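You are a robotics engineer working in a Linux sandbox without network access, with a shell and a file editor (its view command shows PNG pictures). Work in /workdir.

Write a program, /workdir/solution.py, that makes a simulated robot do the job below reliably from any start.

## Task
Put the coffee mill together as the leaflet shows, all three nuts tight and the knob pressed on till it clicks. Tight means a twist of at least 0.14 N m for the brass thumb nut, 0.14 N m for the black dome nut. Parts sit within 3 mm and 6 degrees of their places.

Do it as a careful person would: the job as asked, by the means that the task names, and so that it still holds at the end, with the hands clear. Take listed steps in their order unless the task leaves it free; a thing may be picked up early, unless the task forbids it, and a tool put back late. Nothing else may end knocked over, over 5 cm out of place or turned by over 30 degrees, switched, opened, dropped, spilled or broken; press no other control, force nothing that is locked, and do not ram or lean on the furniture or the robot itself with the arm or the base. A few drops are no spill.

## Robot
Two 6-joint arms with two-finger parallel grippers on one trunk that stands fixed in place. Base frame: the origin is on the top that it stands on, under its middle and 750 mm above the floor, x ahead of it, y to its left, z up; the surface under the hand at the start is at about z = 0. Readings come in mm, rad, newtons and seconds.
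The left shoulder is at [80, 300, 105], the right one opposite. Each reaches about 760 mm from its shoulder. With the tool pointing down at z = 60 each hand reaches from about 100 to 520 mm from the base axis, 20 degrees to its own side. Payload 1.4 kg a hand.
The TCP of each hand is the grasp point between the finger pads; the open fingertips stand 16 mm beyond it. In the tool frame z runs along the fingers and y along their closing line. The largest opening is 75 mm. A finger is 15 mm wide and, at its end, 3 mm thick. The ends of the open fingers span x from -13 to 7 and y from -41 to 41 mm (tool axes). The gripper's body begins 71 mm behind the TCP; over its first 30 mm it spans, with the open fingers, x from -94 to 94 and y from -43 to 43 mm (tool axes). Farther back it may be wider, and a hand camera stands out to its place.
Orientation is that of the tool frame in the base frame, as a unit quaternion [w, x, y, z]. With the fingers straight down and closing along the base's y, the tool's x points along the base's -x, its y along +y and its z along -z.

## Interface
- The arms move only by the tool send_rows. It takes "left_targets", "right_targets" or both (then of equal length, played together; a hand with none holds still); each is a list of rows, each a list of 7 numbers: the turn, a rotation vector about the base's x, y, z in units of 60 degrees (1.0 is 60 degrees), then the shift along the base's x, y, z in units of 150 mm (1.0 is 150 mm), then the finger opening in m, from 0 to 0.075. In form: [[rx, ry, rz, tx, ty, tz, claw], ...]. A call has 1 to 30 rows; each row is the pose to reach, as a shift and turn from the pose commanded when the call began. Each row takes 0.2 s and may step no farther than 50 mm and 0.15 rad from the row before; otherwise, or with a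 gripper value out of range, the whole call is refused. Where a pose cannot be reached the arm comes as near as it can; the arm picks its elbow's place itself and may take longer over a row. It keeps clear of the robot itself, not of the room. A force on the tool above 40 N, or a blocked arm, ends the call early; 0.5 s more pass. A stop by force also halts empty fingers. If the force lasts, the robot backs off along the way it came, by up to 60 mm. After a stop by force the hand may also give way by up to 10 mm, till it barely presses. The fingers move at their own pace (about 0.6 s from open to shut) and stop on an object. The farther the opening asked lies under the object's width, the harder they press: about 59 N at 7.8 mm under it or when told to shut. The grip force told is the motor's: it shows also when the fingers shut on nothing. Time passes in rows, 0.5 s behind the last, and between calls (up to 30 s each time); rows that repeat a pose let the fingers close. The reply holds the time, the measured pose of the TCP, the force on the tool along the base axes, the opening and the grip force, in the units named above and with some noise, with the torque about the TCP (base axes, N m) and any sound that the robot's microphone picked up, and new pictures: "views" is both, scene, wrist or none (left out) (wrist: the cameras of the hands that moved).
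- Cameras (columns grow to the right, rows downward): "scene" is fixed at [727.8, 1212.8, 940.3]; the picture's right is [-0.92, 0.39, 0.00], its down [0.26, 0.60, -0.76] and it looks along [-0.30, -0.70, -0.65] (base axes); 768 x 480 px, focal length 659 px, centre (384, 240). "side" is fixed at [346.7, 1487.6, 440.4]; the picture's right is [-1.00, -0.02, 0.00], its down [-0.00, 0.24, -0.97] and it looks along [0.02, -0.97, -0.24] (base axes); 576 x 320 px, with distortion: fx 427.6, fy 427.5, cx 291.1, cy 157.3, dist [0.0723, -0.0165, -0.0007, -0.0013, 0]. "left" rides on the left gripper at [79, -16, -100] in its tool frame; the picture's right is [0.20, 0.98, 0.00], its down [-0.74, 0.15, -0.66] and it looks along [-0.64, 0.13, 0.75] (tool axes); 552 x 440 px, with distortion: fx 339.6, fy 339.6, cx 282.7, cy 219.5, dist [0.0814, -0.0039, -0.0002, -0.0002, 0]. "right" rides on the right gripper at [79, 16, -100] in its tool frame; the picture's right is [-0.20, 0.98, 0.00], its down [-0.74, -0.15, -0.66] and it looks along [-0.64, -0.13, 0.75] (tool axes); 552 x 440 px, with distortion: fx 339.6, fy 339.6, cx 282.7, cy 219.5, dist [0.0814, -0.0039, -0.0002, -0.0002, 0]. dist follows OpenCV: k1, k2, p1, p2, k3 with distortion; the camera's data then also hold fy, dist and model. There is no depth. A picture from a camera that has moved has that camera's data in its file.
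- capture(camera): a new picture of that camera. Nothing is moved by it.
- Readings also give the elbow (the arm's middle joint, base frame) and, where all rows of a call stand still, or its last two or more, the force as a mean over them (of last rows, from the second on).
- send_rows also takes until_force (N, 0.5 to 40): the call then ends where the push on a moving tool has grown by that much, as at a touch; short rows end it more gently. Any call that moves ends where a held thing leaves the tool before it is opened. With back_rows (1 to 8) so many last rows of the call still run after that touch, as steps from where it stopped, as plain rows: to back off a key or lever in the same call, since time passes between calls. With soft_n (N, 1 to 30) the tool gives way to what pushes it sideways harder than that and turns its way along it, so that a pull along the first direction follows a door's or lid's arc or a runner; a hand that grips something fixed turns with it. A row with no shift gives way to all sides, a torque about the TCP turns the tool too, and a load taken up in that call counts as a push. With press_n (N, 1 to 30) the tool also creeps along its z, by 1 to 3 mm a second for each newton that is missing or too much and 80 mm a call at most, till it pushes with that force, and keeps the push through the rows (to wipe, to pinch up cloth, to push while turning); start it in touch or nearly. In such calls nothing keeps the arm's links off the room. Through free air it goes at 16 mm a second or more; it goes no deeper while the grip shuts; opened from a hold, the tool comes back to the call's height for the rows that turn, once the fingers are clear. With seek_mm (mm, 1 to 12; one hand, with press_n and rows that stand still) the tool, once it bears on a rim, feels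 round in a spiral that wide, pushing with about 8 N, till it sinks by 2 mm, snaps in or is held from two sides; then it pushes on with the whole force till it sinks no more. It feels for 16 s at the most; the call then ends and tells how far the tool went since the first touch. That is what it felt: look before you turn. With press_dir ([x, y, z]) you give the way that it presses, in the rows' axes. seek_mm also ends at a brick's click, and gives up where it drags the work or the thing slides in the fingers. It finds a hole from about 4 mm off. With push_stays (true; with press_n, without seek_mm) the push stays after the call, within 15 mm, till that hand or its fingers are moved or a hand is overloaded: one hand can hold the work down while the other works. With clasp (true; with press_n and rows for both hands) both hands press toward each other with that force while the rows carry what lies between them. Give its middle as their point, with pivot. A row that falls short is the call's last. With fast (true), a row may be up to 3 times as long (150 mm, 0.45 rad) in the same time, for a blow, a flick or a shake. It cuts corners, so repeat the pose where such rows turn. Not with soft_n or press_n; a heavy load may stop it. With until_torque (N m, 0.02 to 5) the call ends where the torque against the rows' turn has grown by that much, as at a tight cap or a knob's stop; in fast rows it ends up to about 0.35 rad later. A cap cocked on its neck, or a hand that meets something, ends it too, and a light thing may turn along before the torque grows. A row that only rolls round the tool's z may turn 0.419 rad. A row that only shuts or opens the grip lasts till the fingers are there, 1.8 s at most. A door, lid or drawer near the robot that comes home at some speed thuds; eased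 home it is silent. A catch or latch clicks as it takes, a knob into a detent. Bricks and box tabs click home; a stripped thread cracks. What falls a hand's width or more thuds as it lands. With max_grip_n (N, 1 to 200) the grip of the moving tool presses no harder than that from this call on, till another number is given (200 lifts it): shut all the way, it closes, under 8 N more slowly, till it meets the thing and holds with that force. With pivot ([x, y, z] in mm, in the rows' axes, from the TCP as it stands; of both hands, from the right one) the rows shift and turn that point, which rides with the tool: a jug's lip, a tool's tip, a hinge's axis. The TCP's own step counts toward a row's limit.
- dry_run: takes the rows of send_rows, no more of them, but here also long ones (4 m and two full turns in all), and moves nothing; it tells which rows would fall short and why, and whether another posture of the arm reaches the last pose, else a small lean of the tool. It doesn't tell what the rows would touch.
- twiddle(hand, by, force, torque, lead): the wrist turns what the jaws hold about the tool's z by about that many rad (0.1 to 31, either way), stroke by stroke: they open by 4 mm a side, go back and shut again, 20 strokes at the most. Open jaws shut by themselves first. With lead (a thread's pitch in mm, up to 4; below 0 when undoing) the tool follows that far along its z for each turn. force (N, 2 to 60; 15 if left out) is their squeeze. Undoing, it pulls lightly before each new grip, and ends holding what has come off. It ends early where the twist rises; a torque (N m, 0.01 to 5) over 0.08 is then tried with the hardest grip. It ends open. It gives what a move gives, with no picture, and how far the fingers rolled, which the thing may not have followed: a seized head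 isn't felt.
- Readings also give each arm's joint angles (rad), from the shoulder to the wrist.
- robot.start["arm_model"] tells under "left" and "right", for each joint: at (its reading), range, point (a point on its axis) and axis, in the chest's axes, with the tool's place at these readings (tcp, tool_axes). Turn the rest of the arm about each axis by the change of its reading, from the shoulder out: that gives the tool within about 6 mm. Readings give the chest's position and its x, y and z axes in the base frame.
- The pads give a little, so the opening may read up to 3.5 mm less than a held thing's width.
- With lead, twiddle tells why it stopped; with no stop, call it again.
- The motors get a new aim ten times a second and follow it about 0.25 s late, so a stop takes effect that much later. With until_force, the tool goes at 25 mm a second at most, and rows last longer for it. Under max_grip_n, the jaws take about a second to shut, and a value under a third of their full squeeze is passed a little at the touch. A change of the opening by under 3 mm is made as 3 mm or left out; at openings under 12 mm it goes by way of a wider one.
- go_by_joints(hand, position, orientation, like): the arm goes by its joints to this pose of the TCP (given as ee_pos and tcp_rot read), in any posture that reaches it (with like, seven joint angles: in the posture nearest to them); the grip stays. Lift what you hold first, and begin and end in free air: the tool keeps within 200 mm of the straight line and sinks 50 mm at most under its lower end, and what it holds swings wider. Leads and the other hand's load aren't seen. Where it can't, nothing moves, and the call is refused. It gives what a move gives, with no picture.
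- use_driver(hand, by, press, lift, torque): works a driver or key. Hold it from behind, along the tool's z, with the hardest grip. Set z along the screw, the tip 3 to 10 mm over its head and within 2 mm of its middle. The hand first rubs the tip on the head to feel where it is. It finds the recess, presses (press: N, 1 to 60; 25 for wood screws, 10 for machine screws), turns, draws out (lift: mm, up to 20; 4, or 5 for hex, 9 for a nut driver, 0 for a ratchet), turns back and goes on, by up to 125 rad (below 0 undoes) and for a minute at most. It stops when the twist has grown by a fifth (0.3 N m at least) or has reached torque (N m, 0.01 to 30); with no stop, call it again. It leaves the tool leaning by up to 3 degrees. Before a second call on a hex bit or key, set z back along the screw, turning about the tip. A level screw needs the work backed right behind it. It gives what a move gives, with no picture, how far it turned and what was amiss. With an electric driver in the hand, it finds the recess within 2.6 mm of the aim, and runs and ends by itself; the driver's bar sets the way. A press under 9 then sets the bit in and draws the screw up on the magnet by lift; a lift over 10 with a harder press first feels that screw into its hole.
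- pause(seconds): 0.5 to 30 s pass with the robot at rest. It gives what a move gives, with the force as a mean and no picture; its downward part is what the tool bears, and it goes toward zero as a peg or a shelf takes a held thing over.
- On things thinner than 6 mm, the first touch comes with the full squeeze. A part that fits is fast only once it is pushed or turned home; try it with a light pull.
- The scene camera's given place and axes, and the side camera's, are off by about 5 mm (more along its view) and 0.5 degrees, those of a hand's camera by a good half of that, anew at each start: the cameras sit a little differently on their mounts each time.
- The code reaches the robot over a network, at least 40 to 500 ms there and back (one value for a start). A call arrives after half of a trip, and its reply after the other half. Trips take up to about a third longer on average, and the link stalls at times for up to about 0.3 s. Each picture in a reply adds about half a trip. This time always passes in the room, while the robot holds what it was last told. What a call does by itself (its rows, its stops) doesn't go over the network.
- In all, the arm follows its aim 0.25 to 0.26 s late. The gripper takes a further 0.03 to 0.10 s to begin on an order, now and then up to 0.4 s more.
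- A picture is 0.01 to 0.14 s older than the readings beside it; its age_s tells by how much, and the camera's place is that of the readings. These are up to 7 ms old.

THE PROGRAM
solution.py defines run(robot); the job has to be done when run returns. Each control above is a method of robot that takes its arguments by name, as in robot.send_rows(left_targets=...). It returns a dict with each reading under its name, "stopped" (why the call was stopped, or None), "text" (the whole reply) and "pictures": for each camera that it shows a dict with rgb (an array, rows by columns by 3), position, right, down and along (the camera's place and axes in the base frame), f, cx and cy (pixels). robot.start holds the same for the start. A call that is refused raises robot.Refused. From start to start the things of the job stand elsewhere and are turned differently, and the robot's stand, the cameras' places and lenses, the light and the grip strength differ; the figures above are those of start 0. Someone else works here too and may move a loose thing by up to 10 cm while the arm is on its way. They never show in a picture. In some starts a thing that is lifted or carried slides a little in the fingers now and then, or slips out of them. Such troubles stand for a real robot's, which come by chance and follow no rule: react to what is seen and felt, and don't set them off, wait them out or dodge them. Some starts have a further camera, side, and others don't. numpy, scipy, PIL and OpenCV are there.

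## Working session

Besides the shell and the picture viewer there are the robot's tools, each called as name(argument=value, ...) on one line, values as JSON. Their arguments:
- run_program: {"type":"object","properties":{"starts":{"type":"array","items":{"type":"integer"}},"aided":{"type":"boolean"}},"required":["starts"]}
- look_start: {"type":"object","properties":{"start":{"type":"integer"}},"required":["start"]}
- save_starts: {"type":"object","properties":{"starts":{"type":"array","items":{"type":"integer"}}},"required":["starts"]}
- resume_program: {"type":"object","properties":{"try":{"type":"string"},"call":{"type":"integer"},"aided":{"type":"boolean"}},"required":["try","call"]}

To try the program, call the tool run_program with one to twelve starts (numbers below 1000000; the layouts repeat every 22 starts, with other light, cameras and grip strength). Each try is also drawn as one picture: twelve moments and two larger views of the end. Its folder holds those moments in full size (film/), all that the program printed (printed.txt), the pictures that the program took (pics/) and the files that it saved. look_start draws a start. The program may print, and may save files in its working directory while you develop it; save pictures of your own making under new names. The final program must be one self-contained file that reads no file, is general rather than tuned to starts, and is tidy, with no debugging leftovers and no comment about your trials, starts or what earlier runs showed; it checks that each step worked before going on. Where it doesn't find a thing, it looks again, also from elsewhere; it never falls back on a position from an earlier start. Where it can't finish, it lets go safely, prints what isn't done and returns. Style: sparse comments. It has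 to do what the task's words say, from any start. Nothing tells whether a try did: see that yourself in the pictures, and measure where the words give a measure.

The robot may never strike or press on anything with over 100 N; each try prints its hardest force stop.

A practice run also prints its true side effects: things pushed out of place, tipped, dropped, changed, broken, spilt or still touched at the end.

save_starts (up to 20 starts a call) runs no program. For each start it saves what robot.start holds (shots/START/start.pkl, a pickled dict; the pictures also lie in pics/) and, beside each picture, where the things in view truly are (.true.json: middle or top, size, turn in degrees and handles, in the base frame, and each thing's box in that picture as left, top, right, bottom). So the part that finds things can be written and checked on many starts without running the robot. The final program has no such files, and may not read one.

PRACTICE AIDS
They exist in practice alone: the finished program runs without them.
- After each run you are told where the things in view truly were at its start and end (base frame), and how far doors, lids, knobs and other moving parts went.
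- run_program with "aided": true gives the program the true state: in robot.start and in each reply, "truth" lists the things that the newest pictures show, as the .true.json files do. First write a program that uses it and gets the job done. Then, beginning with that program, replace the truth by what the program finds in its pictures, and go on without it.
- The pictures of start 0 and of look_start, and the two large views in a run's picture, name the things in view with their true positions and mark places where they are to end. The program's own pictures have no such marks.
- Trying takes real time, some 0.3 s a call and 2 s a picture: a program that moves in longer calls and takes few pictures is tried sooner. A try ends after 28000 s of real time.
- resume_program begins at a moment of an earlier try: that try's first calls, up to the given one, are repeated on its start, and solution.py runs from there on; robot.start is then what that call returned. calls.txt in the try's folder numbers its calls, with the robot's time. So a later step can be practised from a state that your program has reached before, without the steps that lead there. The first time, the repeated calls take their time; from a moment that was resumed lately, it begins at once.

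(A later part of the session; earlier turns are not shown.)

```bash
cd /workdir; cat src/70_search.py src/78_finder.py
```

```text
# ---------------------------------------------------------------- finding things

GLARE = (-0.09, 0.03, 0.35)
TINTS = {  # how much greener, warmer and brighter than the table round it a thing looks
    "body": [(-0.08, 0.05, -0.15), (-0.07, 0.2, -0.55)],
    "drawer": [(-0.03, 0.48, 0.05), (-0.05, 0.35, -0.5)], "hopper": [(-0.11, 0.8, -0.7), (-0.09, 0.5, -0.4)],
    "lid": [(-0.08, 0.7, -0.3), (-0.06, 0.45, 0.2), GLARE], "block": [(-0.03, 0.36, 0.22)],
    "spindle": [(-0.04, 0.05, -0.3), GLARE], "crank": [(-0.08, 0, 0), GLARE], "ring": [(-0.05, 0, -0.2), GLARE],
    "wheel": [(-0.08, 0.02, -0.25)], "knob": [(-0.11, 0.34, -0.52)], "dome": [(-0.07, 0, -0.5)],
    "nut": [(0.09, 0.55, -0.15), (0, 0.3, 0.3), GLARE]}
GREEN = 2.0
DRAWINGS = [(-162, 217), (-40, 42), (115, 48)]
BLANKS = [(-175, 258), (-100, 258), (-110, 170), (-105, 45), (25, 45), (-90, 75), (60, 45), (185, 25), (180, 80)]


class View:
    """A picture of a hand's camera or the scene camera, with where the robot was when it was taken."""

    def __init__(self, world, pic, arm=None):
        self.world, self.pic, self.arm, then = world, pic, arm, arm and arm.camera()
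        self.source = (lambda: then) if arm else world.scene.value
        self.rigid = world.hands(self.camera, arm)
        self.robot = np.zeros(pic.size[::-1], np.uint8)
        columns = [(*a.base[:2, 3], z, 42) for a in world.arms for z in (0, 50, 100)]
        columns += [(0, 0, z, MAST) for z in (0, 40)] + [(*p, 25) for p in np.linspace(*MAST_LINE, 20)]
        for plate in (rounded(38, 103, 5) + a.base[:2, 3] - (5, 0) for a in world.arms):
            self.cover(self.robot, apply(inv(self.camera), np.c_[plate, np.zeros(len(plate))]))
        for *p, radius in np.vstack([columns] + [outer_balls(a, a.q, a.width) for a in world.arms if a is not arm]):
            C = apply(inv(self.camera), p)
            if C[2] > 1.5 * radius:
                cv2.circle(self.robot, pic.project(C).astype(int).tolist(), int(radius * pic.focal[0] / C[2]), 1, -1)

    @property
    def camera(self):
        return self.source().T

    def screens(self, thing):
        return self.rigid + [(t.solid, inv(self.camera) @ t.T, 1.0) for t in self.world.things.values()
                             if t.known and not t.on(thing)]

    def cover(self, mask, P):
        if np.any(P[:, 2] > 25):
            cv2.fillConvexPoly(mask, cv2.convexHull(self.pic.project(P[P[:, 2] > 25]).astype(np.int32)), 1)

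    def bare(self, thing):
        """Which pixels show neither the robot nor anything known."""
        taken = self.robot.copy()
        for solid, T, _ in self.screens(thing):
            self.cover(taken, apply(T, solid.shell))
        return 1 - cv2.dilate(taken, np.ones((3, 3)))

    def spots(self, thing, bare, centre, reach, count):
        """Places within reach of a centre where the table has a patch of a thing's size and tint."""
        solid = thing.solid
        size = min(solid.hi[:2] - solid.lo[:2]) / 2
        fine = math.ceil(size / 15)
        n = math.ceil((reach + 2.5 * size) / (size / 4))
        ticks = (np.arange(-n * fine, n * fine) + 0.5) * size / 4 / fine
        level = np.full((len(ticks),) * 2, min(solid.middle[2] * 1.2, 1.3 * size))
        P = np.dstack([*np.meshgrid(centre[0] + ticks, centre[1] + ticks), level])
        C = apply(inv(self.camera), P)
        uv = self.pic.project(C)
        valid = self.pic.within(uv) & (C[..., 2] > 50) & (self.pic.sample(bare, uv) > 0)
        if valid.sum() < 10:
            return []
        patch = self.pic.sample(self.pic.tints, uv)
        green = np.percentile(patch[valid, 0], 75)
        patch[~valid] = np.median(patch[valid & (np.abs(patch[..., 0] - green) <= 1)], 0)
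        patch, P = (cv2.resize(a, (2 * n, 2 * n), interpolation=cv2.INTER_AREA) for a in (patch, P))
        table = cv2.medianBlur(np.clip(patch * 8 + (128, 128, 0), 0, 255).astype(np.uint8), 21) / 8 - (16, 16, 0)
        change = cv2.GaussianBlur(patch - table, (0, 0), 2)
        scores = []
        for tint in TINTS[thing.kind] / TINT_SPREAD:
            along = change @ unit(tint)
            aside = np.linalg.norm(change - along[..., None] * unit(tint), axis=2)
            scores.append(np.tanh(along / norm(tint)) - 0.5 * aside / norm(tint))
        score = np.max(scores, 0) - 0.2 * np.maximum(0.6 * green - table[..., 0], 0)
        score[np.linalg.norm(P[..., :2] - centre[:2], axis=2) > reach] = -1
        return [P[int(v) + n, int(u) + n, :2] for value, (u, v) in peaks(score, count, 4) if value > 0.1]

    def boards(self, easel, centre, reach, count):
        """The best fits of the leaflet: not green, with its dark drawings and with the table before it."""
        pic, back, ticks, starts = self.pic, inv(self.camera), np.arange(-reach, reach + 1, 10), []
        bare = self.bare(easel)
        grid = np.array([(centre[0] + x, centre[1] + y, 0) for x in ticks for y in ticks if math.hypot(x, y) < reach])
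        probes = np.vstack([apply(BOARD, np.c_[DRAWINGS + BLANKS, np.zeros(12)]), [(x, -120, 0) for x in (-150, 0, 150)]])
        tints = np.where(bare[..., None] > 0, cv2.blur(pic.tints, (7, 7)), np.nan).astype(np.float32)
        P, along, maps = easel.solid.P[::4], easel.solid.T[::4], pic.edge_maps(3)
        for R in map(rz, np.arange(90) * 4 * DEG):
            at = grid[unit(grid - self.world.left.base[:3, 3] * (1, 1, 0)) @ R[:, 1] > 0.5]
            if not len(at):
                continue
            uv = pic.project(apply(back, at[:, None] + probes @ R.T))
            green, _, light = np.where(pic.within(uv), np.moveaxis(pic.sample(tints, uv), 2, 0), np.nan)
            green = np.nan_to_num(np.tanh(green - GREEN))
            darker = np.nan_to_num(np.tanh(light[:, 3:12].reshape(-1, 3, 3) - light[:, :3, None] - 0.5)).mean((1, 2))
            look = darker + np.minimum(green[:, 12:].mean(1), 0.3) - np.maximum(green[:, 3:12].mean(1), -0.3)
            at, look = at[look > 0.4], look[look > 0.4]
            uv, ahead = (pic.project(apply(back, at[:, None] + Q @ R.T)) for Q in (P, P + along))
            bins = np.round(np.arctan2(*(ahead - uv)[..., ::-1].transpose(2, 0, 1)) * 12 / PI + 6).astype(int) % 12
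            u, v = np.clip(uv.round().astype(int), 0, np.subtract(pic.size, 1)).transpose(2, 0, 1)
            score = np.mean(np.where(pic.within(uv) & (bare[v, u] > 0), maps[bins, v, u] / 127, 0.15), 1) + 0.3 * look
            starts += [(score[k], look[k], back @ pose(at[k], R)) for k in np.argsort(-score)[:2]]
        fits = []
        for _, look, T in sorted(starts, key=lambda s: -s[0])[:count]:
            fits.append(self.refine(easel, T, self.screens(easel), 4))
            fits[-1].worth += 0.5 * (look - 1.2)
        return sorted(fits, key=lambda f: -f.worth)

    def refine(self, thing, T, screens, width):
        A, solid = adjoint(inv(T)), thing.solid
        cov = A @ self.world.belief.spread(self.source()) @ A.T + solid.sliding(self.camera @ T, 30, 10)
        cov += spread(0.5, 0.5)
        fit = Fit(self.pic, solid, T, T, cov, screens, (width, 2.5, 1.5, 1.0))
        odd = surprise(cov, twist(T, fit.T), *fit.blunted()) if fit.shown else 0
        fit.place = self.camera @ fit.T
        fit.worth = fit.score / solid.crisp ** 0.5 - 0.07 * math.log1p(odd / 6) - 0.2 * max(0.8 - fit.part, 0)
        return fit

    def flaw(self, thing, T, bare):
        """How badly the colours inside and round an outline suit a thing that lies on the table."""
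        pic, solid = self.pic, thing.solid
        uv = pic.project(apply(T, solid.hull))
        pad = 7 + 0.05 * np.ptp(uv, axis=0).max()
        uv = np.stack(np.meshgrid(*np.linspace(uv.min(0) - pad, uv.max(0) + pad, 30).T), -1).reshape(-1, 2)
        uv = uv[pic.within(uv) & (pic.sample(bare, uv) > 0)]
        far = norm(apply(T, solid.middle))
        P, eye, pixel = apply(inv(T), pic.rays(uv) * (far + 2 * solid.radius)), inv(T)[:3, 3], far / pic.focal[0]
        inside, around = solid.hides(P, eye), solid.hides(P, eye, pad * pixel) & ~solid.hides(P, eye, 2.5 * pixel)
        if inside.sum() < 5 or around.sum() < 5:
            return 1.0
        inside, around = pic.sample(pic.tints, uv[inside]), pic.sample(pic.tints, uv[around])
        table = np.median(around, 0)
        miss = np.linalg.norm(np.median(inside, 0) - table - TINTS[thing.kind] / TINT_SPREAD, axis=1).min()
        mixed = np.mean((np.abs(around[:, 0] - table[0]) > 1.4) | (around[:, 1] > table[1] + 2))
        return 0.1 * max(miss - 1.3, 0) + 0.4 * mixed + 0.15 * max(GREEN - table[0], 0)

    def examine(self, thing, spot, bare, attitudes, slide=0.6):
        """The best fit of a thing that lies in one of the attitudes near a spot of the table, or None."""
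        pic, solid, camera, starts = self.pic, thing.solid, self.camera, []
        back = inv(camera)
        middle = apply(back, (*spot, solid.middle[2]))
        pixels = solid.radius * pic.focal[0] / norm(middle)
        screens = [s for s in self.screens(thing) if overlaps(solid, pose(middle - solid.middle), *s[:2])]
        for R in attitudes:
            T = back @ solid.resting(*spot, R)
            line = Outline(pic, solid, T, screens, 120 if slide > 0.2 else 300)
            score = line.slide(T, int(4 + slide * pixels), min(5, 1 + int(slide * pixels / 18)))
            for value, shift in peaks(score, 2) if line.shown > 0.4 * line.whole else ():
                ray = camera[:3, :3] @ pic.rays(pic.project(apply(T, solid.middle)) + shift)
                drop = apply(camera @ T, solid.middle)[2] - camera[2, 3]
                starts.append((value, back @ solid.resting(*(camera[:3, 3] + ray * drop / ray[2])[:2], R)))
        starts = sorted(starts, key=lambda s: -s[0])[:min(6, 1 + len(attitudes))]
        fits = [self.refine(thing, T, screens, 2 + pixels / 25) for _, T in starts]
        fits = [fit for fit in fits if fit.part > 0.4]
        for fit in fits:
            lay = thing.hint is not None and thing.hint[2] < solid.radius
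            tipped = lay and abs(tilt_of(fit.place) - tilt_of(thing.T)) > 25 * DEG
            fit.worth -= self.flaw(thing, fit.T, bare) + 0.08 * tipped
            fit.spot = apply(fit.place, solid.middle)
        return best_of(fits)

    def sightings(self, thing, centre, reach, count):
        """The best fit at each of the likeliest spots, best first. Only what has been lost may have tipped over."""
        bare, solid = self.bare(thing), thing.solid
        stances = solid.stances[:1 if thing.hint is None else None]
        fits = (best_of(self.examine(thing, spot, bare, solid.attitudes(stance)) for stance in stances)
                for spot in self.spots(thing, bare, centre, reach, count))
        return sorted(filter(None, fits), key=lambda f: -f.worth)

    def closely(self, thing, spot, reach):
        """Sightings near a spot, each tried again in all its turns."""
        bare, solid = self.bare(thing), thing.solid
        fits = self.sightings(thing, spot, reach, 3) + [self.examine(thing, spot[:2], bare, solid.attitudes(solid.stances[0]))]
        found = []
        for fit in sorted(filter(None, fits), key=lambda f: -f.worth):
            if fit.worth > 0 and all(norm(fit.spot - other.spot) > 0.6 * solid.radius for other in found):
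                attitudes = solid.attitudes(solid.level(fit.place))
                found.append(best_of([fit, self.examine(thing, fit.spot[:2], bare, attitudes, 0.15)]))
        return found


def best_of(fits):
    return max(filter(None, fits), key=lambda f: f.worth, default=None)

# ---------------------------------------------------------------- looking for what is lost

SURE = 0.45
ON_BLOCK = spread((0.4, 0.4, 0.1), (0.5, 0.5, 3))
CLAMPED = spread(0.6, (1, 1, 5))
ASIDE = (1.1, -0.5), (-0.4, 0.8), (2.1, -1.6)


class Finder:
    """Finds things in pictures of the whole table and makes sure of each from close by."""

    def __init__(self, world):
        self.world, self.tried, self.views, eye = world, [], [], world.scene.T
        self.centre = eye[:3, 3] - eye[:3, 2] * eye[2, 3] / eye[2, 2]

    def lost(self):
        return [t for t in self.world.things.values() if not t.known]

    def survey(self):
        self.find_lost()
        self.square(self.world["body"])
        self.face(self.world["body"])

    def find_lost(self):
        world, self.tried, self.views = self.world, [], []
        for thing in self.lost():
            seats = [SEATS[thing.name]] * (2 + 2 * thing.done) if thing.name in SEATS else []
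            seats += [STAND] * (thing.name == "spindle")
            if thing.hint is not None and not thing.known and not any(self.in_seat(thing, seat) for seat in seats):
                self.inspect(thing, thing.hint, 150)
        for n, view in enumerate(self.overviews() if self.lost() else ()):
            self.follow_up(view, n)
            if not self.lost():
                return
        if self.lost():
            raise Stuck("not found: " + ", ".join(t.name for t in self.lost()))

    def overviews(self):
        """The scene camera's pictures with the arms swung aside, the close ones taken so far, then patch by patch."""
        world = self.world
        for swings in ASIDE:
            for arm, swing in zip(world.arms, swings):
                world.travel(arm, RAISED + (swing, 0, 0, 0, 0, 0), False)
            yield View(world, Picture(world.robot.capture(camera="scene")["pictures"]["scene"]))
        yield from self.views[:]
        patches = np.array([(x, y, 0) for x in np.arange(-3, 4) * 190 for y in np.arange(-3, 4) * 190]) + self.centre
        patches = patches[world.beyond_table(patches) < 170] if world["easel"].known else []
        near = next((t.hint for t in self.lost() if t.hint is not None), self.centre)
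        for patch in sorted(patches, key=lambda p: norm(p - near)):
            arm = self.approach(patch, -UP, 340, world.things.values())
            if arm:
                yield View(world, world.snap(arm), arm)

    def follow_up(self, view, n):
        """Inspect the places where a picture seems to show lost things; the later it is, the less sure they may be."""
        world = self.world
        if not world["easel"].known:
            fits = view.boards(world["easel"], self.centre, 560, 8)
            if not fits or fits[0].worth < 0.6 - 0.2 * min(n, 2):
                return
            self.note(world["easel"], fits[0], view.source())
        for thing in self.lost():
            if thing.known or thing.name == "spindle" and not world["block"].known:
                continue
            centre = world["body"].middle if world["body"].known else self.centre
            fits = view.sightings(thing, centre, 450 if thing.name == "body" else 680, 6)
            for fit in fits:
                fit.worth -= max(norm(fit.spot - centre) - 450, 0) / 1000
            for fit in sorted(fits, key=lambda f: -f.worth)[:3]:
                if fit.worth > max(0.3 - 0.06 * n, 0.15) and not thing.known and self.vacant(thing, fit.spot):
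                    self.inspect(thing, fit.spot, 70)
            if thing.known and not view.arm:
                world.measure(view.pic, view.source, thing)

    def vacant(self, thing, spot):
        return all(t.solid.distance(apply(inv(t.T), [spot]))[0] > 6 for t in self.world.things.values()
                   if t.known and not t.on(thing))

    def approach(self, point, wish, far, skip=()):
        """Bring a hand's camera before a point. Gives the arm, or None."""
        world = self.world
        for arm in sorted(world.arms, key=lambda a: norm(point - a.base[:3, 3]) - 250 * (a is world.left)):
            if norm(point - arm.base[:3, 3]) < 950:
                world.park(world.other(arm))
                q = world.vantage(arm, point, wish, far, skip)
                if q is not None:
                    world.travel(arm, q)
                    return arm
        return None

    def inspect(self, thing, spot, reach):
        """Look at a place from close by, and again from elsewhere as long as something like the thing shows there."""
        if any(other is thing and norm(spot - place) < 30 for other, place in self.tried):
            return
        self.tried.append((thing, spot))
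        start, slant = self.world.rng.uniform(0, 2 * PI), 0.4 if thing.hint is None else 0.9
        for n in range(4):
            arm = self.approach(spot, rz(start + 2.4 * n) @ (slant, 0, -1), 150 + reach / 2 + thing.solid.radius,
                                [t for t in self.world.things.values() if t.on(thing)])
            fit = arm and self.recognise(arm, thing, spot, reach, SURE - 0.03 * n)
            if thing.known or not fit or fit.worth < 0.18 + 0.05 * n:
                return
            spot, reach = fit.spot, 70

    def recognise(self, arm, thing, spot, reach, sure):
        """Note the lost things that fit near a spot better than any like them. Gives the sought one's best fit."""
        world = self.world
        pic = world.snap(arm)
        for other in world.near(spot) + [world["easel"]]:
            world.measure(pic, arm.camera, other, arm)
        view, kinds = View(world, pic, arm), {}
        self.views += [view] * (len(self.views) < 12)
        for other in sorted(world.things.values(), key=lambda t: (t is not thing, t.known)):
            searched = other.hint is not None or other.name not in ("spindle", "easel")
            if other is thing or searched and not other.done and 0.45 < other.solid.radius / thing.solid.radius < 2.2:
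                kinds.setdefault(other.kind, other)
        fits, taken, rest = [(fit, t) for t in kinds.values() for fit in view.closely(t, spot, reach)], [], []
        for fit, other in sorted(fits, key=lambda f: -f[0].worth - 0.002 * f[1].solid.radius):
            if any(norm(fit.spot - p) < r for p, r in taken) or not self.vacant(other, fit.spot):
                continue
            if fit.worth > sure:
                taken.append((fit.spot, other.solid.radius))
                if not other.known:
                    self.note(other, fit, arm.camera())
                    if other.name == "block" and not world["spindle"].known:
                        self.mount_spindle(pic, arm)
            elif other is thing:
                rest.append(fit)
        return best_of(rest)

    def note(self, thing, fit, camera):
        if thing.name == "body" and thing.hint is not None:
            thing.lay(flat(*fit.place[:2, 3], yaw_of(thing.T) + wrap(yaw_of(fit.place) - yaw_of(thing.T), PI / 2)), 10)
        else:
            thing.lay(fit.place, 40)
            self.world.belief.update(camera.inverse() @ thing.tool(), fit.T, *fit.blunted())
        self.world.mark_table()

    def mount_spindle(self, pic, arm):
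        spindle, block = self.world["spindle"], self.world["block"]
        spindle.put(pose(STAND.place), ON_BLOCK, block, ON_BLOCK)
        if not self.world.measure(pic, arm.camera, spindle, arm, need=0.45):
            spindle.lose(block.middle)

    def square(self, body):
        """Give the body a quarter turn in the belief if its studs and notches show better that way."""
        world, marks = self.world, []
        arm = self.approach(apply(body.T, PLATE * UP), -UP, 240, [body])
        pic = arm and world.snap(arm)
        fit = arm and world.sight(pic, arm, body)
        if not fit:
            body.lose(body.middle)
            body.hint = None
            raise Stuck("the body cannot be made out")
        for T in (fit.T, fit.T @ flat(0, 0, PI / 2)):
            line = Outline(pic, body.solid, T, world.screens(arm.camera().T, arm, body), 1500)
            inner = (line.P[:, 2] > POCKET) & (np.abs(line.P[:, :2]).max(1) < 58)
            marks.append(line.weight[inner] @ (line.equations(T, 1.5)[2][inner] - 0.35))
        if marks[1] > marks[0]:
            self.turn(body, PI / 2)

    def turn(self, body, angle):
        self.world.belief.assign(body.node, body.node.value() @ flat(0, 0, angle))
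        self.world.belief.loosen(body.node, ON_TABLE)

    def face(self, body):
        """Turn the body round in the belief if the wall with the dark opening proves to be the other one."""
        world, votes = self.world, []
        strips = np.array([[(s * x, 0, z) for s in (1, -1) for x in xs for z in (32, 38, 44)]
                           for xs in ((50, 53, 56), (38, 40.5, 43))], float)
        for side in (-1, 1, -1, 1):
            out = body.T[:3, 1] * side
            arm = len(votes) < 2 and self.approach(apply(body.T, (0, 75 * side, 35)), -out - 0.9 * UP, 230)
            if arm:
                pic = world.snap(arm)
                fit = world.sight(pic, arm, body)
                P = strips + (0, 65 * side, 0)
                if fit and unit(inv(fit.T)[:3, 3] - P[0, 0])[1] * side > 0.3:
                    C = apply(fit.T, P)
                    seen = pic.within(pic.project(C))
                    for solid, T, grow in world.screens(arm.camera().T, arm, body):
                        seen &= ~solid.hides(apply(inv(T), C.reshape(-1, 3)), inv(T)[:3, 3], grow).reshape(seen.shape)
                    if seen.sum(1).min() > 6:
                        light = pic.sample(pic.tone, pic.project(C)).mean(2)
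                        votes.append(side * (light[0, seen[0]].mean() - light[1, seen[1]].mean() - 0.12))
        if not votes:
            raise Stuck("the body's front cannot be made out")
        if sum(votes) > 0:
            self.turn(body, PI)

    def in_seat(self, thing, seat):
        """Look for a part in a seat and on the way into it."""
        world, parent = self.world, self.world[seat.parent]
        if not parent.known or not parent.done and seat is not STAND:
            return False
        spot = apply(parent.T @ pose(seat.place), thing.solid.middle * (thing.name != "crank"))
        if norm((thing.hint - spot)[:2]) > 40 + thing.solid.radius:
            return False
        out = parent.T[:3, 1] if seat.level else rz(world.rng.uniform(0, 2 * PI))[:, 0]
        mill = [t for t in world.things.values() if t.on(parent.root) or t.on(thing)]
        arm = self.approach(spot, 0.6 * out - UP, 160 + 1.5 * thing.solid.radius, mill)
        if not arm:
            return False
        pic, found, crank = world.snap(arm), [], thing.name == "crank"
        world.sight(pic, arm, parent.root)
        U, A, clamped = arm.camera().inverse() @ parent.tool(), adjoint(seat.frame), crank and world["dome"].fast
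        loose = CLAMPED if clamped else A @ spread((1.5, 1.5, 6), (3, 3, 6)) @ A.T
        screens = world.screens(arm.camera().T, arm, thing)
        for height, turn in itertools.product(np.arange(0, 1 if clamped else seat.gates[0], 11), TURNS if crank else [0]):
            V = U @ (pose(seat.place) @ seat.frame @ flat(0, 0, turn, height) @ inv(seat.frame))
            fit = locate(pic, thing.solid, V.T, world.belief.spread(V) + loose, screens, world.rng)
            if fit and fit.part > 0.3 + 0.2 * crank and fit.score > (SEEN + 0.1) * thing.solid.crisp:
                found.append((fit.score - 0.004 * fit.surprise, inv(U.T) @ fit.T))
        if found:
            T = max(found, key=lambda f: f[0])[1]
            if clamped:
                thing.put(pose(seat.place, rz(yaw_of(T))), spread(0.4, (1, 1, 2)), parent, CLAMPED)
            else:
                thing.put(T, spread(1.0, 2.0), parent, LOOSE.get(thing.name, spread(1.0, 2.0)))
        return bool(found)
```

```bash
cd /workdir; sed -n 1,260p src/75_planning.py
```

```text
# ---------------------------------------------------------------- where parts are held and where they belong

TURNS = np.arange(24) * PI / 12


class Hold:
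    """Where an upright part is pinched: fingertips down to `level`, across `width`, first opened by `gap` more.
    With a gap below zero the fingers go into a hollow and spread. A `spare` hold is for carrying only."""

    def __init__(self, level, width, headings=TURNS / DEG, at=(0, 0), gap=20, leans=range(-132, 133, 6), spare=False,
                 frame=np.eye(4)):
        self.level, self.width, self.at, self.spare, self.frame = level, width, at, spare, frame
        self.opening, self.shut = width + gap, 0.0 if gap > 0 else OPEN
        self.tools = [self.tool(heading * DEG, lean * DEG) for heading in headings for lean in leans]

    def tool(self, heading, lean):
        R = hand_turn(heading, lean)
        p = vec(*self.at, 0) - R @ PAD
        p[2] = self.level - min(R[2] @ (x, 0, TIP) for x in (-5.4, 5.9))
        return self.frame @ pose(p, R)


class Seat:
    """Where a part belongs on its parent. Along z of `frame` it is free above `clear`, may catch at the
    `gates` and comes to rest or is let go at `rest`."""

    def __init__(self, parent, place, gates, clear, play, rest=0.0, lean=46, frame=np.eye(4), spot=(0, 0)):
        self.parent, self.place, self.gates, self.clear, self.play = parent, place, gates, clear, play
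        self.rest, self.lean, self.frame, self.spot = rest, lean * DEG, frame, spot
        self.level = frame[2, 2] < 0.5

    def way(self, home):
        poses = [home @ self.frame @ pose((*self.spot, h)) @ inv(self.frame) for h in (self.rest, self.clear + 8)]
        return poses + [lifted(poses[-1], RISE)] * int(self.level)


RISE = 45.0
LYING = pose(R=[(0, 0, -1), (-1, 0, 0), (0, 1, 0)])
ACROSS = [h + d for h in (0, 180) for d in (0, 15, -15, 30, -30)]
HOLDS = {
    "body": [Hold(64, 28, gap=-16, leans=(16, 22, 28))],
    "drawer": [Hold(31, 7.9, (0, 180), (0, -3.95), 12)] + [
        Hold(22, 4.9, (90, 270), (x, 45), spare=True) for x in (-42, 42)],
    "ring": [Hold(14, 41.7, [h + d for h in (0, 180) for d in range(-45, 46, 15)])],
    "spindle": [Hold(50, 9.8)],
    "hopper": [Hold(36.5, 18.8, ACROSS, gap=16)] + [
        Hold(36.5, 3.1, (a - 90, a + 90), 38.5 * rz(a * DEG)[:2, 0], 16, range(30, 61, 6), True)
        for a in (25, 40, 55, 125, 140, 155, 205, 220, 235, 305, 320, 335)],
    "nut": [Hold(4.5, 21.5, gap=16)],
    "lid": [Hold(7, 29.8)],
    "wheel": [Hold(1.5, 39)],
    "crank": [Hold(1, 23.3, (0, 15, -15, 180, 165, 195), gap=16), Hold(11, 5.9, at=(CRANK, 0), spare=True)] + [
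        Hold(1, 14, (0, 180), (x, 0), 16, spare=True) for x in (35, 58)],
    "dome": [Hold(2.5, 21.4)],
    "knob": [Hold(22, 28.6), Hold(-6, 40, (0, 180), (0, 20), 16, range(-42, 49, 6), True, LYING)],
}
PUSHER = Hold(13, 0, (), (0, -31))
SEATS = {
    "drawer": Seat("body", (0, FRONT, SILL), [107.4], 109, 1.5, 38, 31, frame=pose((0, 107.35, 0)) @ FORWARD, spot=(0, 4.5)),
    "ring": Seat("body", (0, 0, POCKET), [14], 14, 1.0, 6),
    "spindle": Seat("body", (0, 0, POCKET), [8], 30, 0.6),
    "hopper": Seat("body", (0, 0, PLATE), [54.5, 41.9, 33.5, 17, 8], 91, 0.8),
    "nut 1": Seat("body", (STUD, STUD, PLATE + EAR), [12.5], 13, 0.8, 6.3),
    "nut 2": Seat("body", (-STUD, -STUD, PLATE + EAR), [12.5], 13, 0.8, 6.3),
    "lid": Seat("spindle", (0, 0, 60), [45, 32.4, 24], 45, 0.6),
    "wheel": Seat("spindle", (0, 0, 74), [31, 18.4, 10], 31, 0.8),
    "crank": Seat("spindle", (0, 0, 84), [21, 8.4], 21, 0.6),
    "dome": Seat("spindle", (0, 0, 91.4), [13.6], 14, 0.8, 6.7),
    "knob": Seat("crank", (CRANK, 0, 7.4), [15.8], 16, 0.6, 10, 31),
}
STAND = Seat("block", (0, 0, 14), [8], 10, 0.6)
LOOSE = {"spindle": spread(0.3, (0.3, 0.3, 12)), "crank": about((19, 0, 0), spread(0.8, (2, 4, 5)))}
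FOOT = (-70, -70), (70, 70)
LANE = (-52, -212), (52, -65)


class Move:
    """An arm, how it holds a thing (G: the tool in the thing's axes) and the pose that the thing is to get."""

    def __init__(self, arm, thing, hold, G, goal):
        self.arm, self.thing, self.hold, self.G, self.goal = arm, thing, hold, G, goal


def filled(P):
    """Points all over the convex figure that the points P span on the table."""
    corners = P[ConvexHull(P[:, :2]).vertices, :2]
    rim = np.vstack([np.linspace(a, b, math.ceil(norm(b - a) / 10), endpoint=False)
                     for a, b in zip(corners, np.roll(corners, -1, 0))])
    rim = rim[np.unique(np.round(rim / 7), axis=0, return_index=True)[1]]
    return np.vstack([rim.mean(0) + (rim[::k] - rim.mean(0)) * s for k, s in ((1, 1), (2, 0.65), (4, 0.3))])


def corners_of(rectangle):
    return np.array([(x, y, 0) for x, _ in rectangle for _, y in rectangle], float)


def gaps(poses, rectangle, P):
    """For each pose, how far the points P stay outside a rectangle in its axes."""
    Q = (P - poses[:, None, :2, 3]) @ poses[:, :2, :2]
    return np.linalg.norm(np.maximum(np.maximum(rectangle[0] - Q, Q - rectangle[1]), 0), axis=2).min(1)


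def longest_run(good):
    """Indices of the longest unbroken stretch of a ring of flags, counting down."""
    n = len(good)
    runs = ([*itertools.takewhile(lambda i: good[i], ((k - j) % n for j in range(n)))] for k in range(n))
    return max(runs, key=len)


class Planner:
    def __init__(self, world):
        self.world, self.site, self.whim = world, None, 0.0
        self.holds = {kind: [hold for hold in holds for _ in hold.tools] for kind, holds in HOLDS.items()}
        self.tools = {kind: np.array([G for hold in holds for G in hold.tools]) for kind, holds in HOLDS.items()}
        self.spare = {kind: np.array([hold.spare for hold in holds]) for kind, holds in self.holds.items()}
        self.feet = np.vstack([circle(r, 40, *a.base[:2, 3]) for a in world.arms for r in (100, 60)] + [circle(60, 30)])

    def on_table(self, poses, rectangle):
        P = (poses[:, None, :2, :2] @ corners_of(rectangle)[:, :2, None])[..., 0] + poses[:, None, :2, 3]
        return np.all(self.world.beyond_table(P) < 10, 1)

    def outline(self, thing):
        return filled(apply(thing.T, thing.solid.hull))

    def home(self, name, site=None):
        """Where a part will be, with the body at its site and the crank as the leaflet has it."""
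        if name == "body":
            return self.site if site is None else site
        return self.home(SEATS[name].parent, site) @ pose(SEATS[name].place)

    def homes(self, thing):
        seat, turns = SEATS[thing.name], thing.solid.turns or 24
        parent = self.world[seat.parent]
        T = parent.T @ pose(seat.place) if parent.done else self.home(thing.name)
        turns = (4 if parent.done else 24) if thing.name == "crank" else turns
        return [T @ flat(0, 0, 2 * PI * k / turns) for k in range(turns)]

    # ------------------------------------------------------------ carrying a part

    def ease(self, arm, thing, ways, seat=None, grips=slice(None)):
        """The cost of each grip (columns) for taking a thing through each list of poses (rows)."""
        ways, tools = np.asarray(ways), self.tools[thing.kind][grips]
        if len(ways) > 1 and len(ways) * len(tools) > 20000:
            return np.vstack([self.ease(arm, thing, half, seat, grips) for half in np.array_split(ways, 2)])
        T = ways[:, :, None] @ tools
        lean, spare = np.arccos(np.clip(-T[..., 2, 2], -1, 1)), self.spare[thing.kind][grips]
        camera = T[..., :3, :] @ (87, 0, -107, 1) - arm.base[:3, 3] * (1, 1, 0)
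        fine = (lean < seat.lean) & ~spare if seat else lean < 62 * DEG
        fine &= (np.abs(T[..., 2, 1]) < 0.2) & (T[..., 2, :] @ (-94, 0, -62, 1) > 2) & (camera[..., 2] > 21)
        fine &= np.hypot(camera[..., 0], camera[..., 1]) > 85
        cost = np.full(fine.shape, np.inf)
        cost[fine] = arm.strain(arm.backward(T[fine])) + 0.6 * lean[fine] ** 2
        return cost.max(1) + 0.5 * spare

    def passage(self, arm, thing, way, grip, obstacles):
        """Joint values for a grip along a list of poses, if the open hand has room there; else None."""
        G, opening = self.tools[thing.kind][grip], self.holds[thing.kind][grip].opening
        path = [arm.solve(T @ G, 0.03) for T in [way[0], lifted(way[0], 15), *way[1:]]]
        if any(q is None for q in path) or self.world.room(arm, path, opening, None, obstacles, -2, True) < 0.5:
            return None
        if thing.name != "body" and self.world.room(arm, path[:2], opening, None, [(thing.solid, way[0])], -2, True) < -0.5:
            return None
        return path

    def takes(self, arm, thing, skip=(), most=40):
        """The easiest grips by which an arm can take a thing where it lies: {grip: (cost, joint values)}."""
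        way = [thing.T, lifted(thing.T, self.rise(thing))]
        cost, obstacles = self.ease(arm, thing, [way])[0], self.world.obstacles(skip=[thing, *skip])
        cost, found = cost + self.whim * self.world.rng.random(len(cost)), {}
        for grip in np.argsort(cost)[:np.isfinite(cost).sum()]:
            path = self.passage(arm, thing, way, grip, obstacles) if len(found) < most else None
            if path:
                found[grip] = cost[grip], path
        return found

    def rise(self, thing):
        """How far a thing has to be lifted to come free."""
        seat = SEATS.get(thing.name)
        if seat and not seat.level and thing.parent is self.world[seat.parent]:
            return max(20.0, seat.clear + 8 - (thing.node.T[2, 3] - seat.place[2]))
        return RISE

    def choose(self, thing, goals, ways, extra, seat=None):
        """The cheapest move that takes a thing through one of the ways."""
        options, obstacles = [], self.world.obstacles(skip=[thing])
        takes = {arm: self.takes(arm, thing, most=150) for arm in self.world.arms}
        for arm, found in takes.items():
            grips = list(found)
            cost = 2 * self.ease(arm, thing, ways, seat, grips) + [found[g][0] for g in grips] + extra[:, None]
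            order = np.argsort(cost, None)[:min(1500, np.isfinite(cost).sum())]
            options += [(cost[k, n], arm, k, grips[n]) for k, n in zip(*np.unravel_index(order, cost.shape))]
        barred = set()
        for _, arm, k, grip in sorted(options, key=lambda o: o[0]):
            G, hold = self.tools[thing.kind][grip], self.holds[thing.kind][grip]
            key = arm, *np.round((ways[k][0] @ G)[:3].ravel() * 20)
            if key in barred or (arm, grip) in barred:
                continue
            path = self.passage(arm, thing, ways[k], grip, obstacles)
            if path and not arm.allowed(takes[arm][grip][1][::-1], hold.opening):
                barred.add((arm, grip))
            elif path and arm.allowed(path[::-1], hold.opening):
                return Move(arm, thing, hold, G, goals[k])
            else:
                barred.add(key)
        return None

    def to_seat(self, thing):
        seat, homes = SEATS[thing.name], self.homes(thing)
        extra = np.zeros(len(homes))
        if thing.name == "crank":
            toward = bearing(self.world.right.base[:3, 3] - homes[0][:3, 3])
            extra += [abs(wrap(yaw_of(T) - toward)) < 50 * DEG for T in homes]
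        move = self.choose(thing, homes, np.array([seat.way(T) for T in homes]), extra, seat)
        if move:
            move.goal = inv(self.world[seat.parent].T) @ move.goal
        return move

    def to_spot(self, thing, shun=None):
        """A move to a free spot of the table from which the thing is easier to fit."""
        world, seat = self.world, SEATS[thing.name]
        taken = [self.outline(t) for t in world.things.values() if t.known and t is not thing and not t.done]
        taken += [self.feet, filled(apply(self.site, corners_of(FOOT)))]
        if not world["drawer"].done and thing.name != "drawer":
            taken.append(filled(apply(self.site, corners_of(LANE) * (0.8, 1, 1))))
        if shun:
            taken += [circle(r, 30, *shun.middle[:2]) for r in (40, 80)]
        attitudes = [np.eye(4)] * (thing.name != "spindle")
        if tilt_of(thing.T) > 150 * DEG:
            attitudes = [thing.solid.resting(0, 0, ry(PI / 2))]
        elif tilt_of(thing.T) > 20 * DEG:
            attitudes.append(shifted(thing.T, thing.middle * (-1, -1, 0)))
        gives = {arm: self.ease(arm, thing, [seat.way(T) for T in self.homes(thing)], seat).min(0)
                 for arm in world.arms}
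        goals, extra = [], []
        for attitude in attitudes:
            shape = apply(attitude, thing.solid.hull)[:, :2]
            rectangle = shape.min(0), shape.max(0)
            spots = np.array([flat(x, y, yaw) for x in range(60, 520, 30) for y in range(-210, 720, 30) for yaw in TURNS])
            spots = spots[self.on_table(spots, rectangle)]
            gap = np.concatenate([gaps(s, rectangle, np.vstack(taken)) for s in np.array_split(spots, 12)])
            cost = (np.maximum(55 - gap, 0) / 30) ** 2 + np.linalg.norm(spots[:, :3, 3] - thing.middle, axis=1) / 1500
            ways = np.stack([spots @ attitude, lifted(spots @ attitude, RISE)], 1)[gap > 12]
            stands = tilt_of(attitude) < 20 * DEG
            promise = np.full(len(ways), np.inf)
            for arm, give in gives.items():
                then = 2 * give
                if not stands and goals:
                    some = np.array(goals[:400])
                    then = np.minimum(then, 3 + self.ease(arm, thing, np.stack([some, lifted(some, RISE)], 1)).min(0))
                grips = np.argsort(then)[:min(150 if stands else 400, np.isfinite(then).sum())]
                if len(grips) and len(ways):
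                    promise = np.minimum(promise, (self.ease(arm, thing, ways, grips=grips) + then[grips]).min(1))
            cost = cost[gap > 12] + np.minimum(promise, 15) + 0.3 * world.rng.random(len(ways))
            cost[np.abs(ways[:, 0] - thing.T)[:, :3].reshape(-1, 12) @ np.tile((20, 20, 20, 1), 3) < 60] += 15
            best = np.argsort(cost)[:1200]
            goals, extra = goals + list(ways[best, 0]), extra + list(cost[best])
        if not goals:
            return None
        ways = np.stack([goals, lifted(goals, RISE)], 1)
        return self.choose(thing, goals, ways, np.array(extra))
```

```bash
cd /workdir; sed -n 260,500p src/75_planning.py
```

```text
        return self.choose(thing, goals, ways, np.array(extra))

    def loose(self):
        return [t for t in self.world.things.values() if t.known and t.name in SEATS and not t.parent]

    def can_take(self, thing, skip):
        return any(arm.allowed(path[::-1], self.holds[thing.kind][grip].opening) for arm in self.world.arms
                   for grip, (_, path) in self.takes(arm, thing, skip, 12).items())

    def to_clear(self, thing, possible):
        """A move that takes away a neighbour without which something is possible."""
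        near = [t for t in self.loose() if t is not thing and norm(t.middle - thing.middle) < 320]
        near.sort(key=lambda t: norm(t.middle - thing.middle))
        skips = [[t] for t in near] + [near[:n] for n in range(2, len(near) + 1)]
        for skip in skips if not possible(thing, ()) and possible(thing, near) else ():
            for other in skip if possible(thing, skip) else ():
                move = self.to_spot(other, thing)
                if move:
                    return move
        return None

    # ------------------------------------------------------------ pushing a part

    def remoteness(self, point):
        return min(norm((point - arm.base[:3, 3])[:2]) for arm in self.world.arms)

    def slides(self, thing, skip):
        """Ways to push a thing over or to a better place, best first: direction, distance, the pusher's height."""
        world, outline, options = self.world, self.outline(thing), []
        if thing.name in ("hopper", "ring") and abs(thing.T[2, 2]) < 0.5:
            options.append((-1, -unit(thing.T[:3, 2] * (1, 1, 0)), 0.8 * thing.top, 0.72 * thing.top))
        others = [t for t in world.things.values() if t.known and not t.parent and t not in (thing, *skip)]
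        taken = np.vstack([self.feet, *map(self.outline, others)])
        for way, far in itertools.product([rz(turn)[:, 0] for turn in TURNS], (45, 75, 110)):
            gap, end = [cdist(outline + way[:2] * d, taken).min() for d in np.linspace(0, far, 6)], shifted(thing.T, way * far)
            if min(gap[1:]) > min(gap[0] - 2, 12) and world.beyond_table(outline + way[:2] * far).max() < 10:
                cost = min(6, *(self.ease(arm, thing, [[end, lifted(end, RISE)]]).min() for arm in world.arms))
                cost += (max(70 - gap[-1], 0) / 30) ** 2 + max(self.remoteness(thing.middle + way * far) - 500, 0) / 30
                options.append((cost + self.whim * world.rng.random(), way, far, 0.0))
        return [option[1:] for option in sorted(options, key=lambda o: o[0])]

    def pushers(self, thing, way, height):
        """Arms, openings and tool poses that put a fingertip, or the end of a held part, behind a thing."""
        world, sides = self.world, ConvexHull(self.outline(thing)).equations
        size = np.min(-(sides[:, :2] @ thing.middle[:2] + sides[:, 2]) / np.maximum(sides[:, :2] @ -way[:2], 1e-6))
        for arm, lean, bank, wide in itertools.product(world.arms, range(-18, 76, 3), (0, 90, -90), (False, True)):
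            width, load = arm.width if arm.held else OPEN * wide, world.carried(arm)
            if wide and (load or not bank or lean < 40):
                continue
            R = hand_turn(bearing(thing.middle - arm.base[:3, 3]), lean * DEG, bank * DEG)
            P = apply(load[1], load[0].skin) if load else np.vstack([(SKIN + (0, width / 2, 0)) * (1, s, 1) for s in (1, -1)])
            P = P @ R.T
            for margin in (24, 16, 8):
                T = pose(thing.middle - way * (size + margin) - P[P[:, 2] < P[:, 2].min() + 2].mean(0), R)
                T[2, 3] = height + 3 * bool(load) - P[:, 2].min()
                q = arm.solve(T, 0.01)
                if q is not None:
                    gap = world.room(arm, [q], width, load, [(thing.solid, thing.T)], -20, True)
                    yield abs(lean) - 0.5 * margin + 2 * max(5 - gap, 0) + width / 20, arm, width, T, size + margin

    def nudging(self, thing, skip=()):
        """An arm, its opening, a tool pose behind a thing and the push that makes it easier to take; or None."""
        world = self.world
        for way, far, height in self.slides(thing, skip)[:15]:
            for _, arm, width, T, lap in sorted(self.pushers(thing, way, height), key=lambda o: o[0])[:40]:
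                poses = [lifted(T, RISE)] + [shifted(T, way * d) for d in np.linspace(0, lap + far, 6)]
                path, load = [arm.solve(P, 0.01) for P in poses], world.carried(arm)
                if all(q is not None for q in path) and world.room(arm, path, width, load, [], -2, True) > 0:
                    obstacles = world.obstacles(arm, [thing, *skip])
                    if world.room(arm, path, width, load, obstacles, -20, True) > 5 and arm.allowed(path, width):
                        return arm, width, T, way * (lap + far)
        return None

    def pushing(self, drawer, only=None):
        """An arm and its tool poses (above, before the knob, with the drawer shut) to push the drawer in."""
        world, options = self.world, []
        home, obstacles = world["body"].T @ pose(SEATS["drawer"].place), world.obstacles(skip=[drawer])
        before = home @ pose((0, min(0, (inv(home) @ drawer.T)[1, 3]) - 12, 0))
        for arm, heading, lean in itertools.product([only] if only else world.arms, (0, PI), range(-24, 37, 6)):
            G = turned(PUSHER.tool(heading, lean * DEG), vec(10 * DEG, 0, 0), vec(0, -31, 13))
            poses = [lifted(before @ G, RISE), before @ G, home @ G]
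            path = [arm.solve(T, 0.05) for T in poses]
            if all(q is not None for q in path) and world.room(arm, path, 0, None, obstacles, alone=True) > 2:
                options.append((max(arm.strain(q) for q in path) + (lean * DEG) ** 2, arm, poses))
        if not options:
            raise Stuck("the drawer cannot be pushed in")
        return min(options, key=lambda o: o[0])[1:]

    # ------------------------------------------------------------ turning a nut

    def mill(self, site, names=("body", "drawer", "spindle", "hopper")):
        """What stands in the way of the hands once the mill is built up at a site."""
        world = self.world
        return ([(world[n].solid, self.home(n, site)) for n in names] +
                [(world[n].solid, world[n].T) for n in ("easel", "block") if world[n].known])

    def circles(self, arm, thing, axis, obstacles):
        """For some leans: the grip, and joint values at every turn about a nut where the open hand has room."""
        hold = HOLDS[thing.kind][0]
        for lean in (8, 16, 24, 32, 40):
            G, ring = lifted(hold.tool(0, lean * DEG), 2.5 * (thing.kind == "dome")), []
            for turn in np.arange(48) * PI / 24:
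                q, above = (arm.solve(axis @ flat(0, 0, turn, height) @ G, 0.05) for height in (0, 8))
                free = q is not None and above is not None
                free = free and self.world.room(arm, [q], hold.width + 12, None, obstacles, alone=True) > 2
                ring.append(q if free else None)
            yield G, ring

    def posts(self, arm, axis, obstacles, crank):
        """Tool poses (outside, inside the crank's circle) in which shut fingers bar the crank's way."""
        toward = bearing(arm.base[:3, 3] - axis[:3, 3])
        for side, lean in itertools.product(np.arange(-60, 61, 15) * DEG, (50 * DEG, 65 * DEG, 80 * DEG)):
            out, R = rz(toward + side)[:, 0], hand_turn(toward + side + PI, lean)
            poses = [pose(axis[:3, 3] + out * r - 24 * UP - R @ (5.9, 0, TIP), R) for r in (115, 70)]
            path = [arm.solve(T, 0.05) for T in poses]
            if crank is not None and abs(wrap(toward + side - crank)) < 25 * DEG or any(q is None for q in path):
                continue
            if self.world.room(arm, path, 0, None, obstacles, alone=True) > 8:
                yield poses, outer_balls(arm, path[1], 0), float(arm.strain(path[1]))

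    def turning(self, thing, site, obstacles, crank=None):
        """How to turn a nut: (worth, arm, grip, stroke as (from, to), the other hand's post), or None."""
        axis, options = self.home(thing.name, site), []
        for arm in self.world.arms:
            if options and max(o[0] for o in options) > 90 * DEG:
                break
            posts, extra = [(None, None, 0)], []
            if thing.name == "dome":
                posts = list(self.posts(self.world.other(arm), axis, obstacles, crank))
                extra = [(self.world.solids["sweep"], self.home("crank", site))]
            for G, ring in self.circles(arm, thing, axis, obstacles + extra) if posts else ():
                hands = [q is not None and outer_balls(arm, q, 35) for q in ring]
                for post, shape, strain in posts:
                    run = longest_run([h is not False and (post is None or apart(h, shape) > 16) for h in hands])
                    span = (len(run) - 1) * PI / 24
                    if span > 45 * DEG:
                        worth = min(span, 170 * DEG) + 0.8 * (-G[2, 2] - 1) - 0.2 * strain
                        options.append((worth, arm, G, (run[0] * PI / 24, run[0] * PI / 24 - span), post))
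        return max(options, key=lambda o: o[0], default=None)

    # ------------------------------------------------------------ the body's site

    def level_way(self, arm, body, G, goal, obstacles):
        """Joint values that lift the body, carry it upright to a pose and hold it above that."""
        def polar(T):
            d = T[:3, 3] - arm.base[:3, 3]
            return vec(bearing(d), math.hypot(d[0], d[1]), wrap(yaw_of(T @ G @ pose(R=DOWN)) - bearing(d)))

        start, end, load = polar(body.T), polar(goal), (body, inv(G))
        n = 2 + int(np.abs((end - start) * (300, 1, 100)).max() / 15)
        best, most = None, 8.0
        for bulge, rise in itertools.product((0, 50, -50, 100, 160), (60, 75, 45, 90, 32)):
            stations = start + np.outer(np.linspace(0, 1, n), end - start)
            stations[:, 1] += bulge * np.sin(np.linspace(0, PI, n))
            poses = (flat(*(arm.base[:2, 3] + far * rz(swing)[:2, 0]), swing + turn - yaw_of(G @ pose(R=DOWN)), rise)
                     for swing, far, turn in stations)
            path = list(itertools.takewhile(lambda q: q is not None, (arm.solve(T @ G, 0.03) for T in poses)))
            room = self.world.room(arm, path, 15, load, obstacles, alone=True) if len(path) == n else 0
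            if room > 14:
                return path
            if room > most:
                best, most = path, room
        return best

    def to_site(self, site, skip=()):
        """A move of the body to a site, with its way; or None."""
        body = self.world["body"]
        obstacles = self.world.obstacles(skip=[body, *skip])
        for arm in self.world.arms:
            for grip in self.takes(arm, body, skip):
                G = self.tools["body"][grip]
                if self.passage(arm, body, [site, lifted(site, RISE)], grip, obstacles):
                    move = Move(arm, body, HOLDS["body"][0], G, site)
                    move.path = self.level_way(arm, body, G, site, obstacles)
                    if move.path:
                        return move
        return None

    def in_the_way(self, sites, moved):
        """For each loose part, at which of the sites it would have to be cleared away, and how near it is."""
        for thing in self.loose():
            foot, lane = (gaps(sites, rectangle, self.outline(thing)) for rectangle in (FOOT, LANE))
            yield thing, moved & (foot < 22) | (lane < 10) & (thing.name != "drawer"), foot

    def workable(self, site):
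        """Whether the steps that need most room can be done at a site."""
        world, obstacles = self.world, self.mill(site, ["body"])
        drawer, seat = world["drawer"], SEATS["drawer"]
        way = seat.way(self.home("drawer", site))
        if not any(self.passage(arm, drawer, way, grip, obstacles) for arm in world.arms
                   for grip in np.flatnonzero(np.isfinite(self.ease(arm, drawer, [way], seat)[0]))):
            return False
        plans = (self.turning(world[name], site, self.mill(site)) for name in ("dome", "nut 1", "nut 2"))
        return all(plan and plan[0] > 65 * DEG for plan in plans)

    def choose_site(self):
        """Choose where the mill is built: both arms reach it there and the drawer has room to go in."""
        world, body, left = self.world, self.world["body"], self.world.left
        sites = np.array([flat(*body.T[:2, 3], yaw_of(body.T))] + [
            flat(*(left.base[:2, 3] + far * rz(swing * DEG)[:2, 0]), yaw)
            for far in range(240, 390, 20) for swing in range(-78, 19, 4) for yaw in TURNS])
        moved = np.arange(len(sites)) > 0
        cost = moved * 3 + np.linalg.norm(sites[:, :3, 3] - body.T[:3, 3], axis=1) / 400
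        cost += (np.maximum(np.linalg.norm(sites[:, :3, 3] - world.right.base[:3, 3], axis=1) - 600, 0) / 90) ** 2
        cost += (np.maximum(275 - np.linalg.norm(sites[:, :2, 3] - left.base[:2, 3], axis=1), 0) / 35) ** 2
        fixed = np.vstack([self.feet] + [self.outline(world[n]) for n in ("easel", "block") if world[n].known])
        cost[(gaps(sites, LANE, fixed) < 10) | moved & ((gaps(sites, FOOT, fixed) < 22) | ~self.on_table(sites, FOOT))] = np.inf
        for thing, blocks, gap in self.in_the_way(sites, moved):
            cost += np.where(blocks, 2 + (thing.solid.radius > 60), np.maximum(45 - gap, 0) / 45)
        sites, moved, cost = (a[np.isfinite(cost)] for a in (sites, moved, cost))
        for name, weight in (("drawer", 0.7), ("hopper", 0.3), ("knob", 0.7)):
            seat, thing = SEATS[name], world[name]
            ways = sites[:, None] @ np.array(seat.way(self.home(name, np.eye(4))))
            relays = [1.5 * np.isinf(self.ease(arm, thing, [[thing.T]])) * (name == "drawer") for arm in world.arms]
            cost += np.min([weight * self.ease(arm, thing, ways, seat) + relay + (arm is not left)
                            for arm, relay in zip(world.arms, relays)], (0, 2))
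        lifts = [self.ease(arm, body, np.stack([sites, lifted(sites, RISE)], 1)) +
                 self.ease(arm, body, [[body.T, lifted(body.T, 32)]]) for arm in world.arms]
        cost += np.where(moved, 0.3 * np.min(lifts, (0, 2)), 0)
        for _ in range(40):
            k = np.argmin(cost)
            if not np.isfinite(cost[k]):
                break
            blockers = [thing for thing, blocks, _ in self.in_the_way(sites[[k]], moved[[k]]) if blocks[0]]
            alike = (np.linalg.norm(sites[:, :3, 3] - sites[k, :3, 3], axis=1) < 30) & (sites[:, :3, 0] @ sites[k, :3, 0] > 0.9)
            if (not moved[k] or self.to_site(sites[k], blockers)) and self.workable(sites[k]):
                self.site = sites[k]
                return bool(moved[k])
            cost[alike] += 1.5
            cost[k] = np.inf
        raise Stuck("there is no room to build the mill")
```

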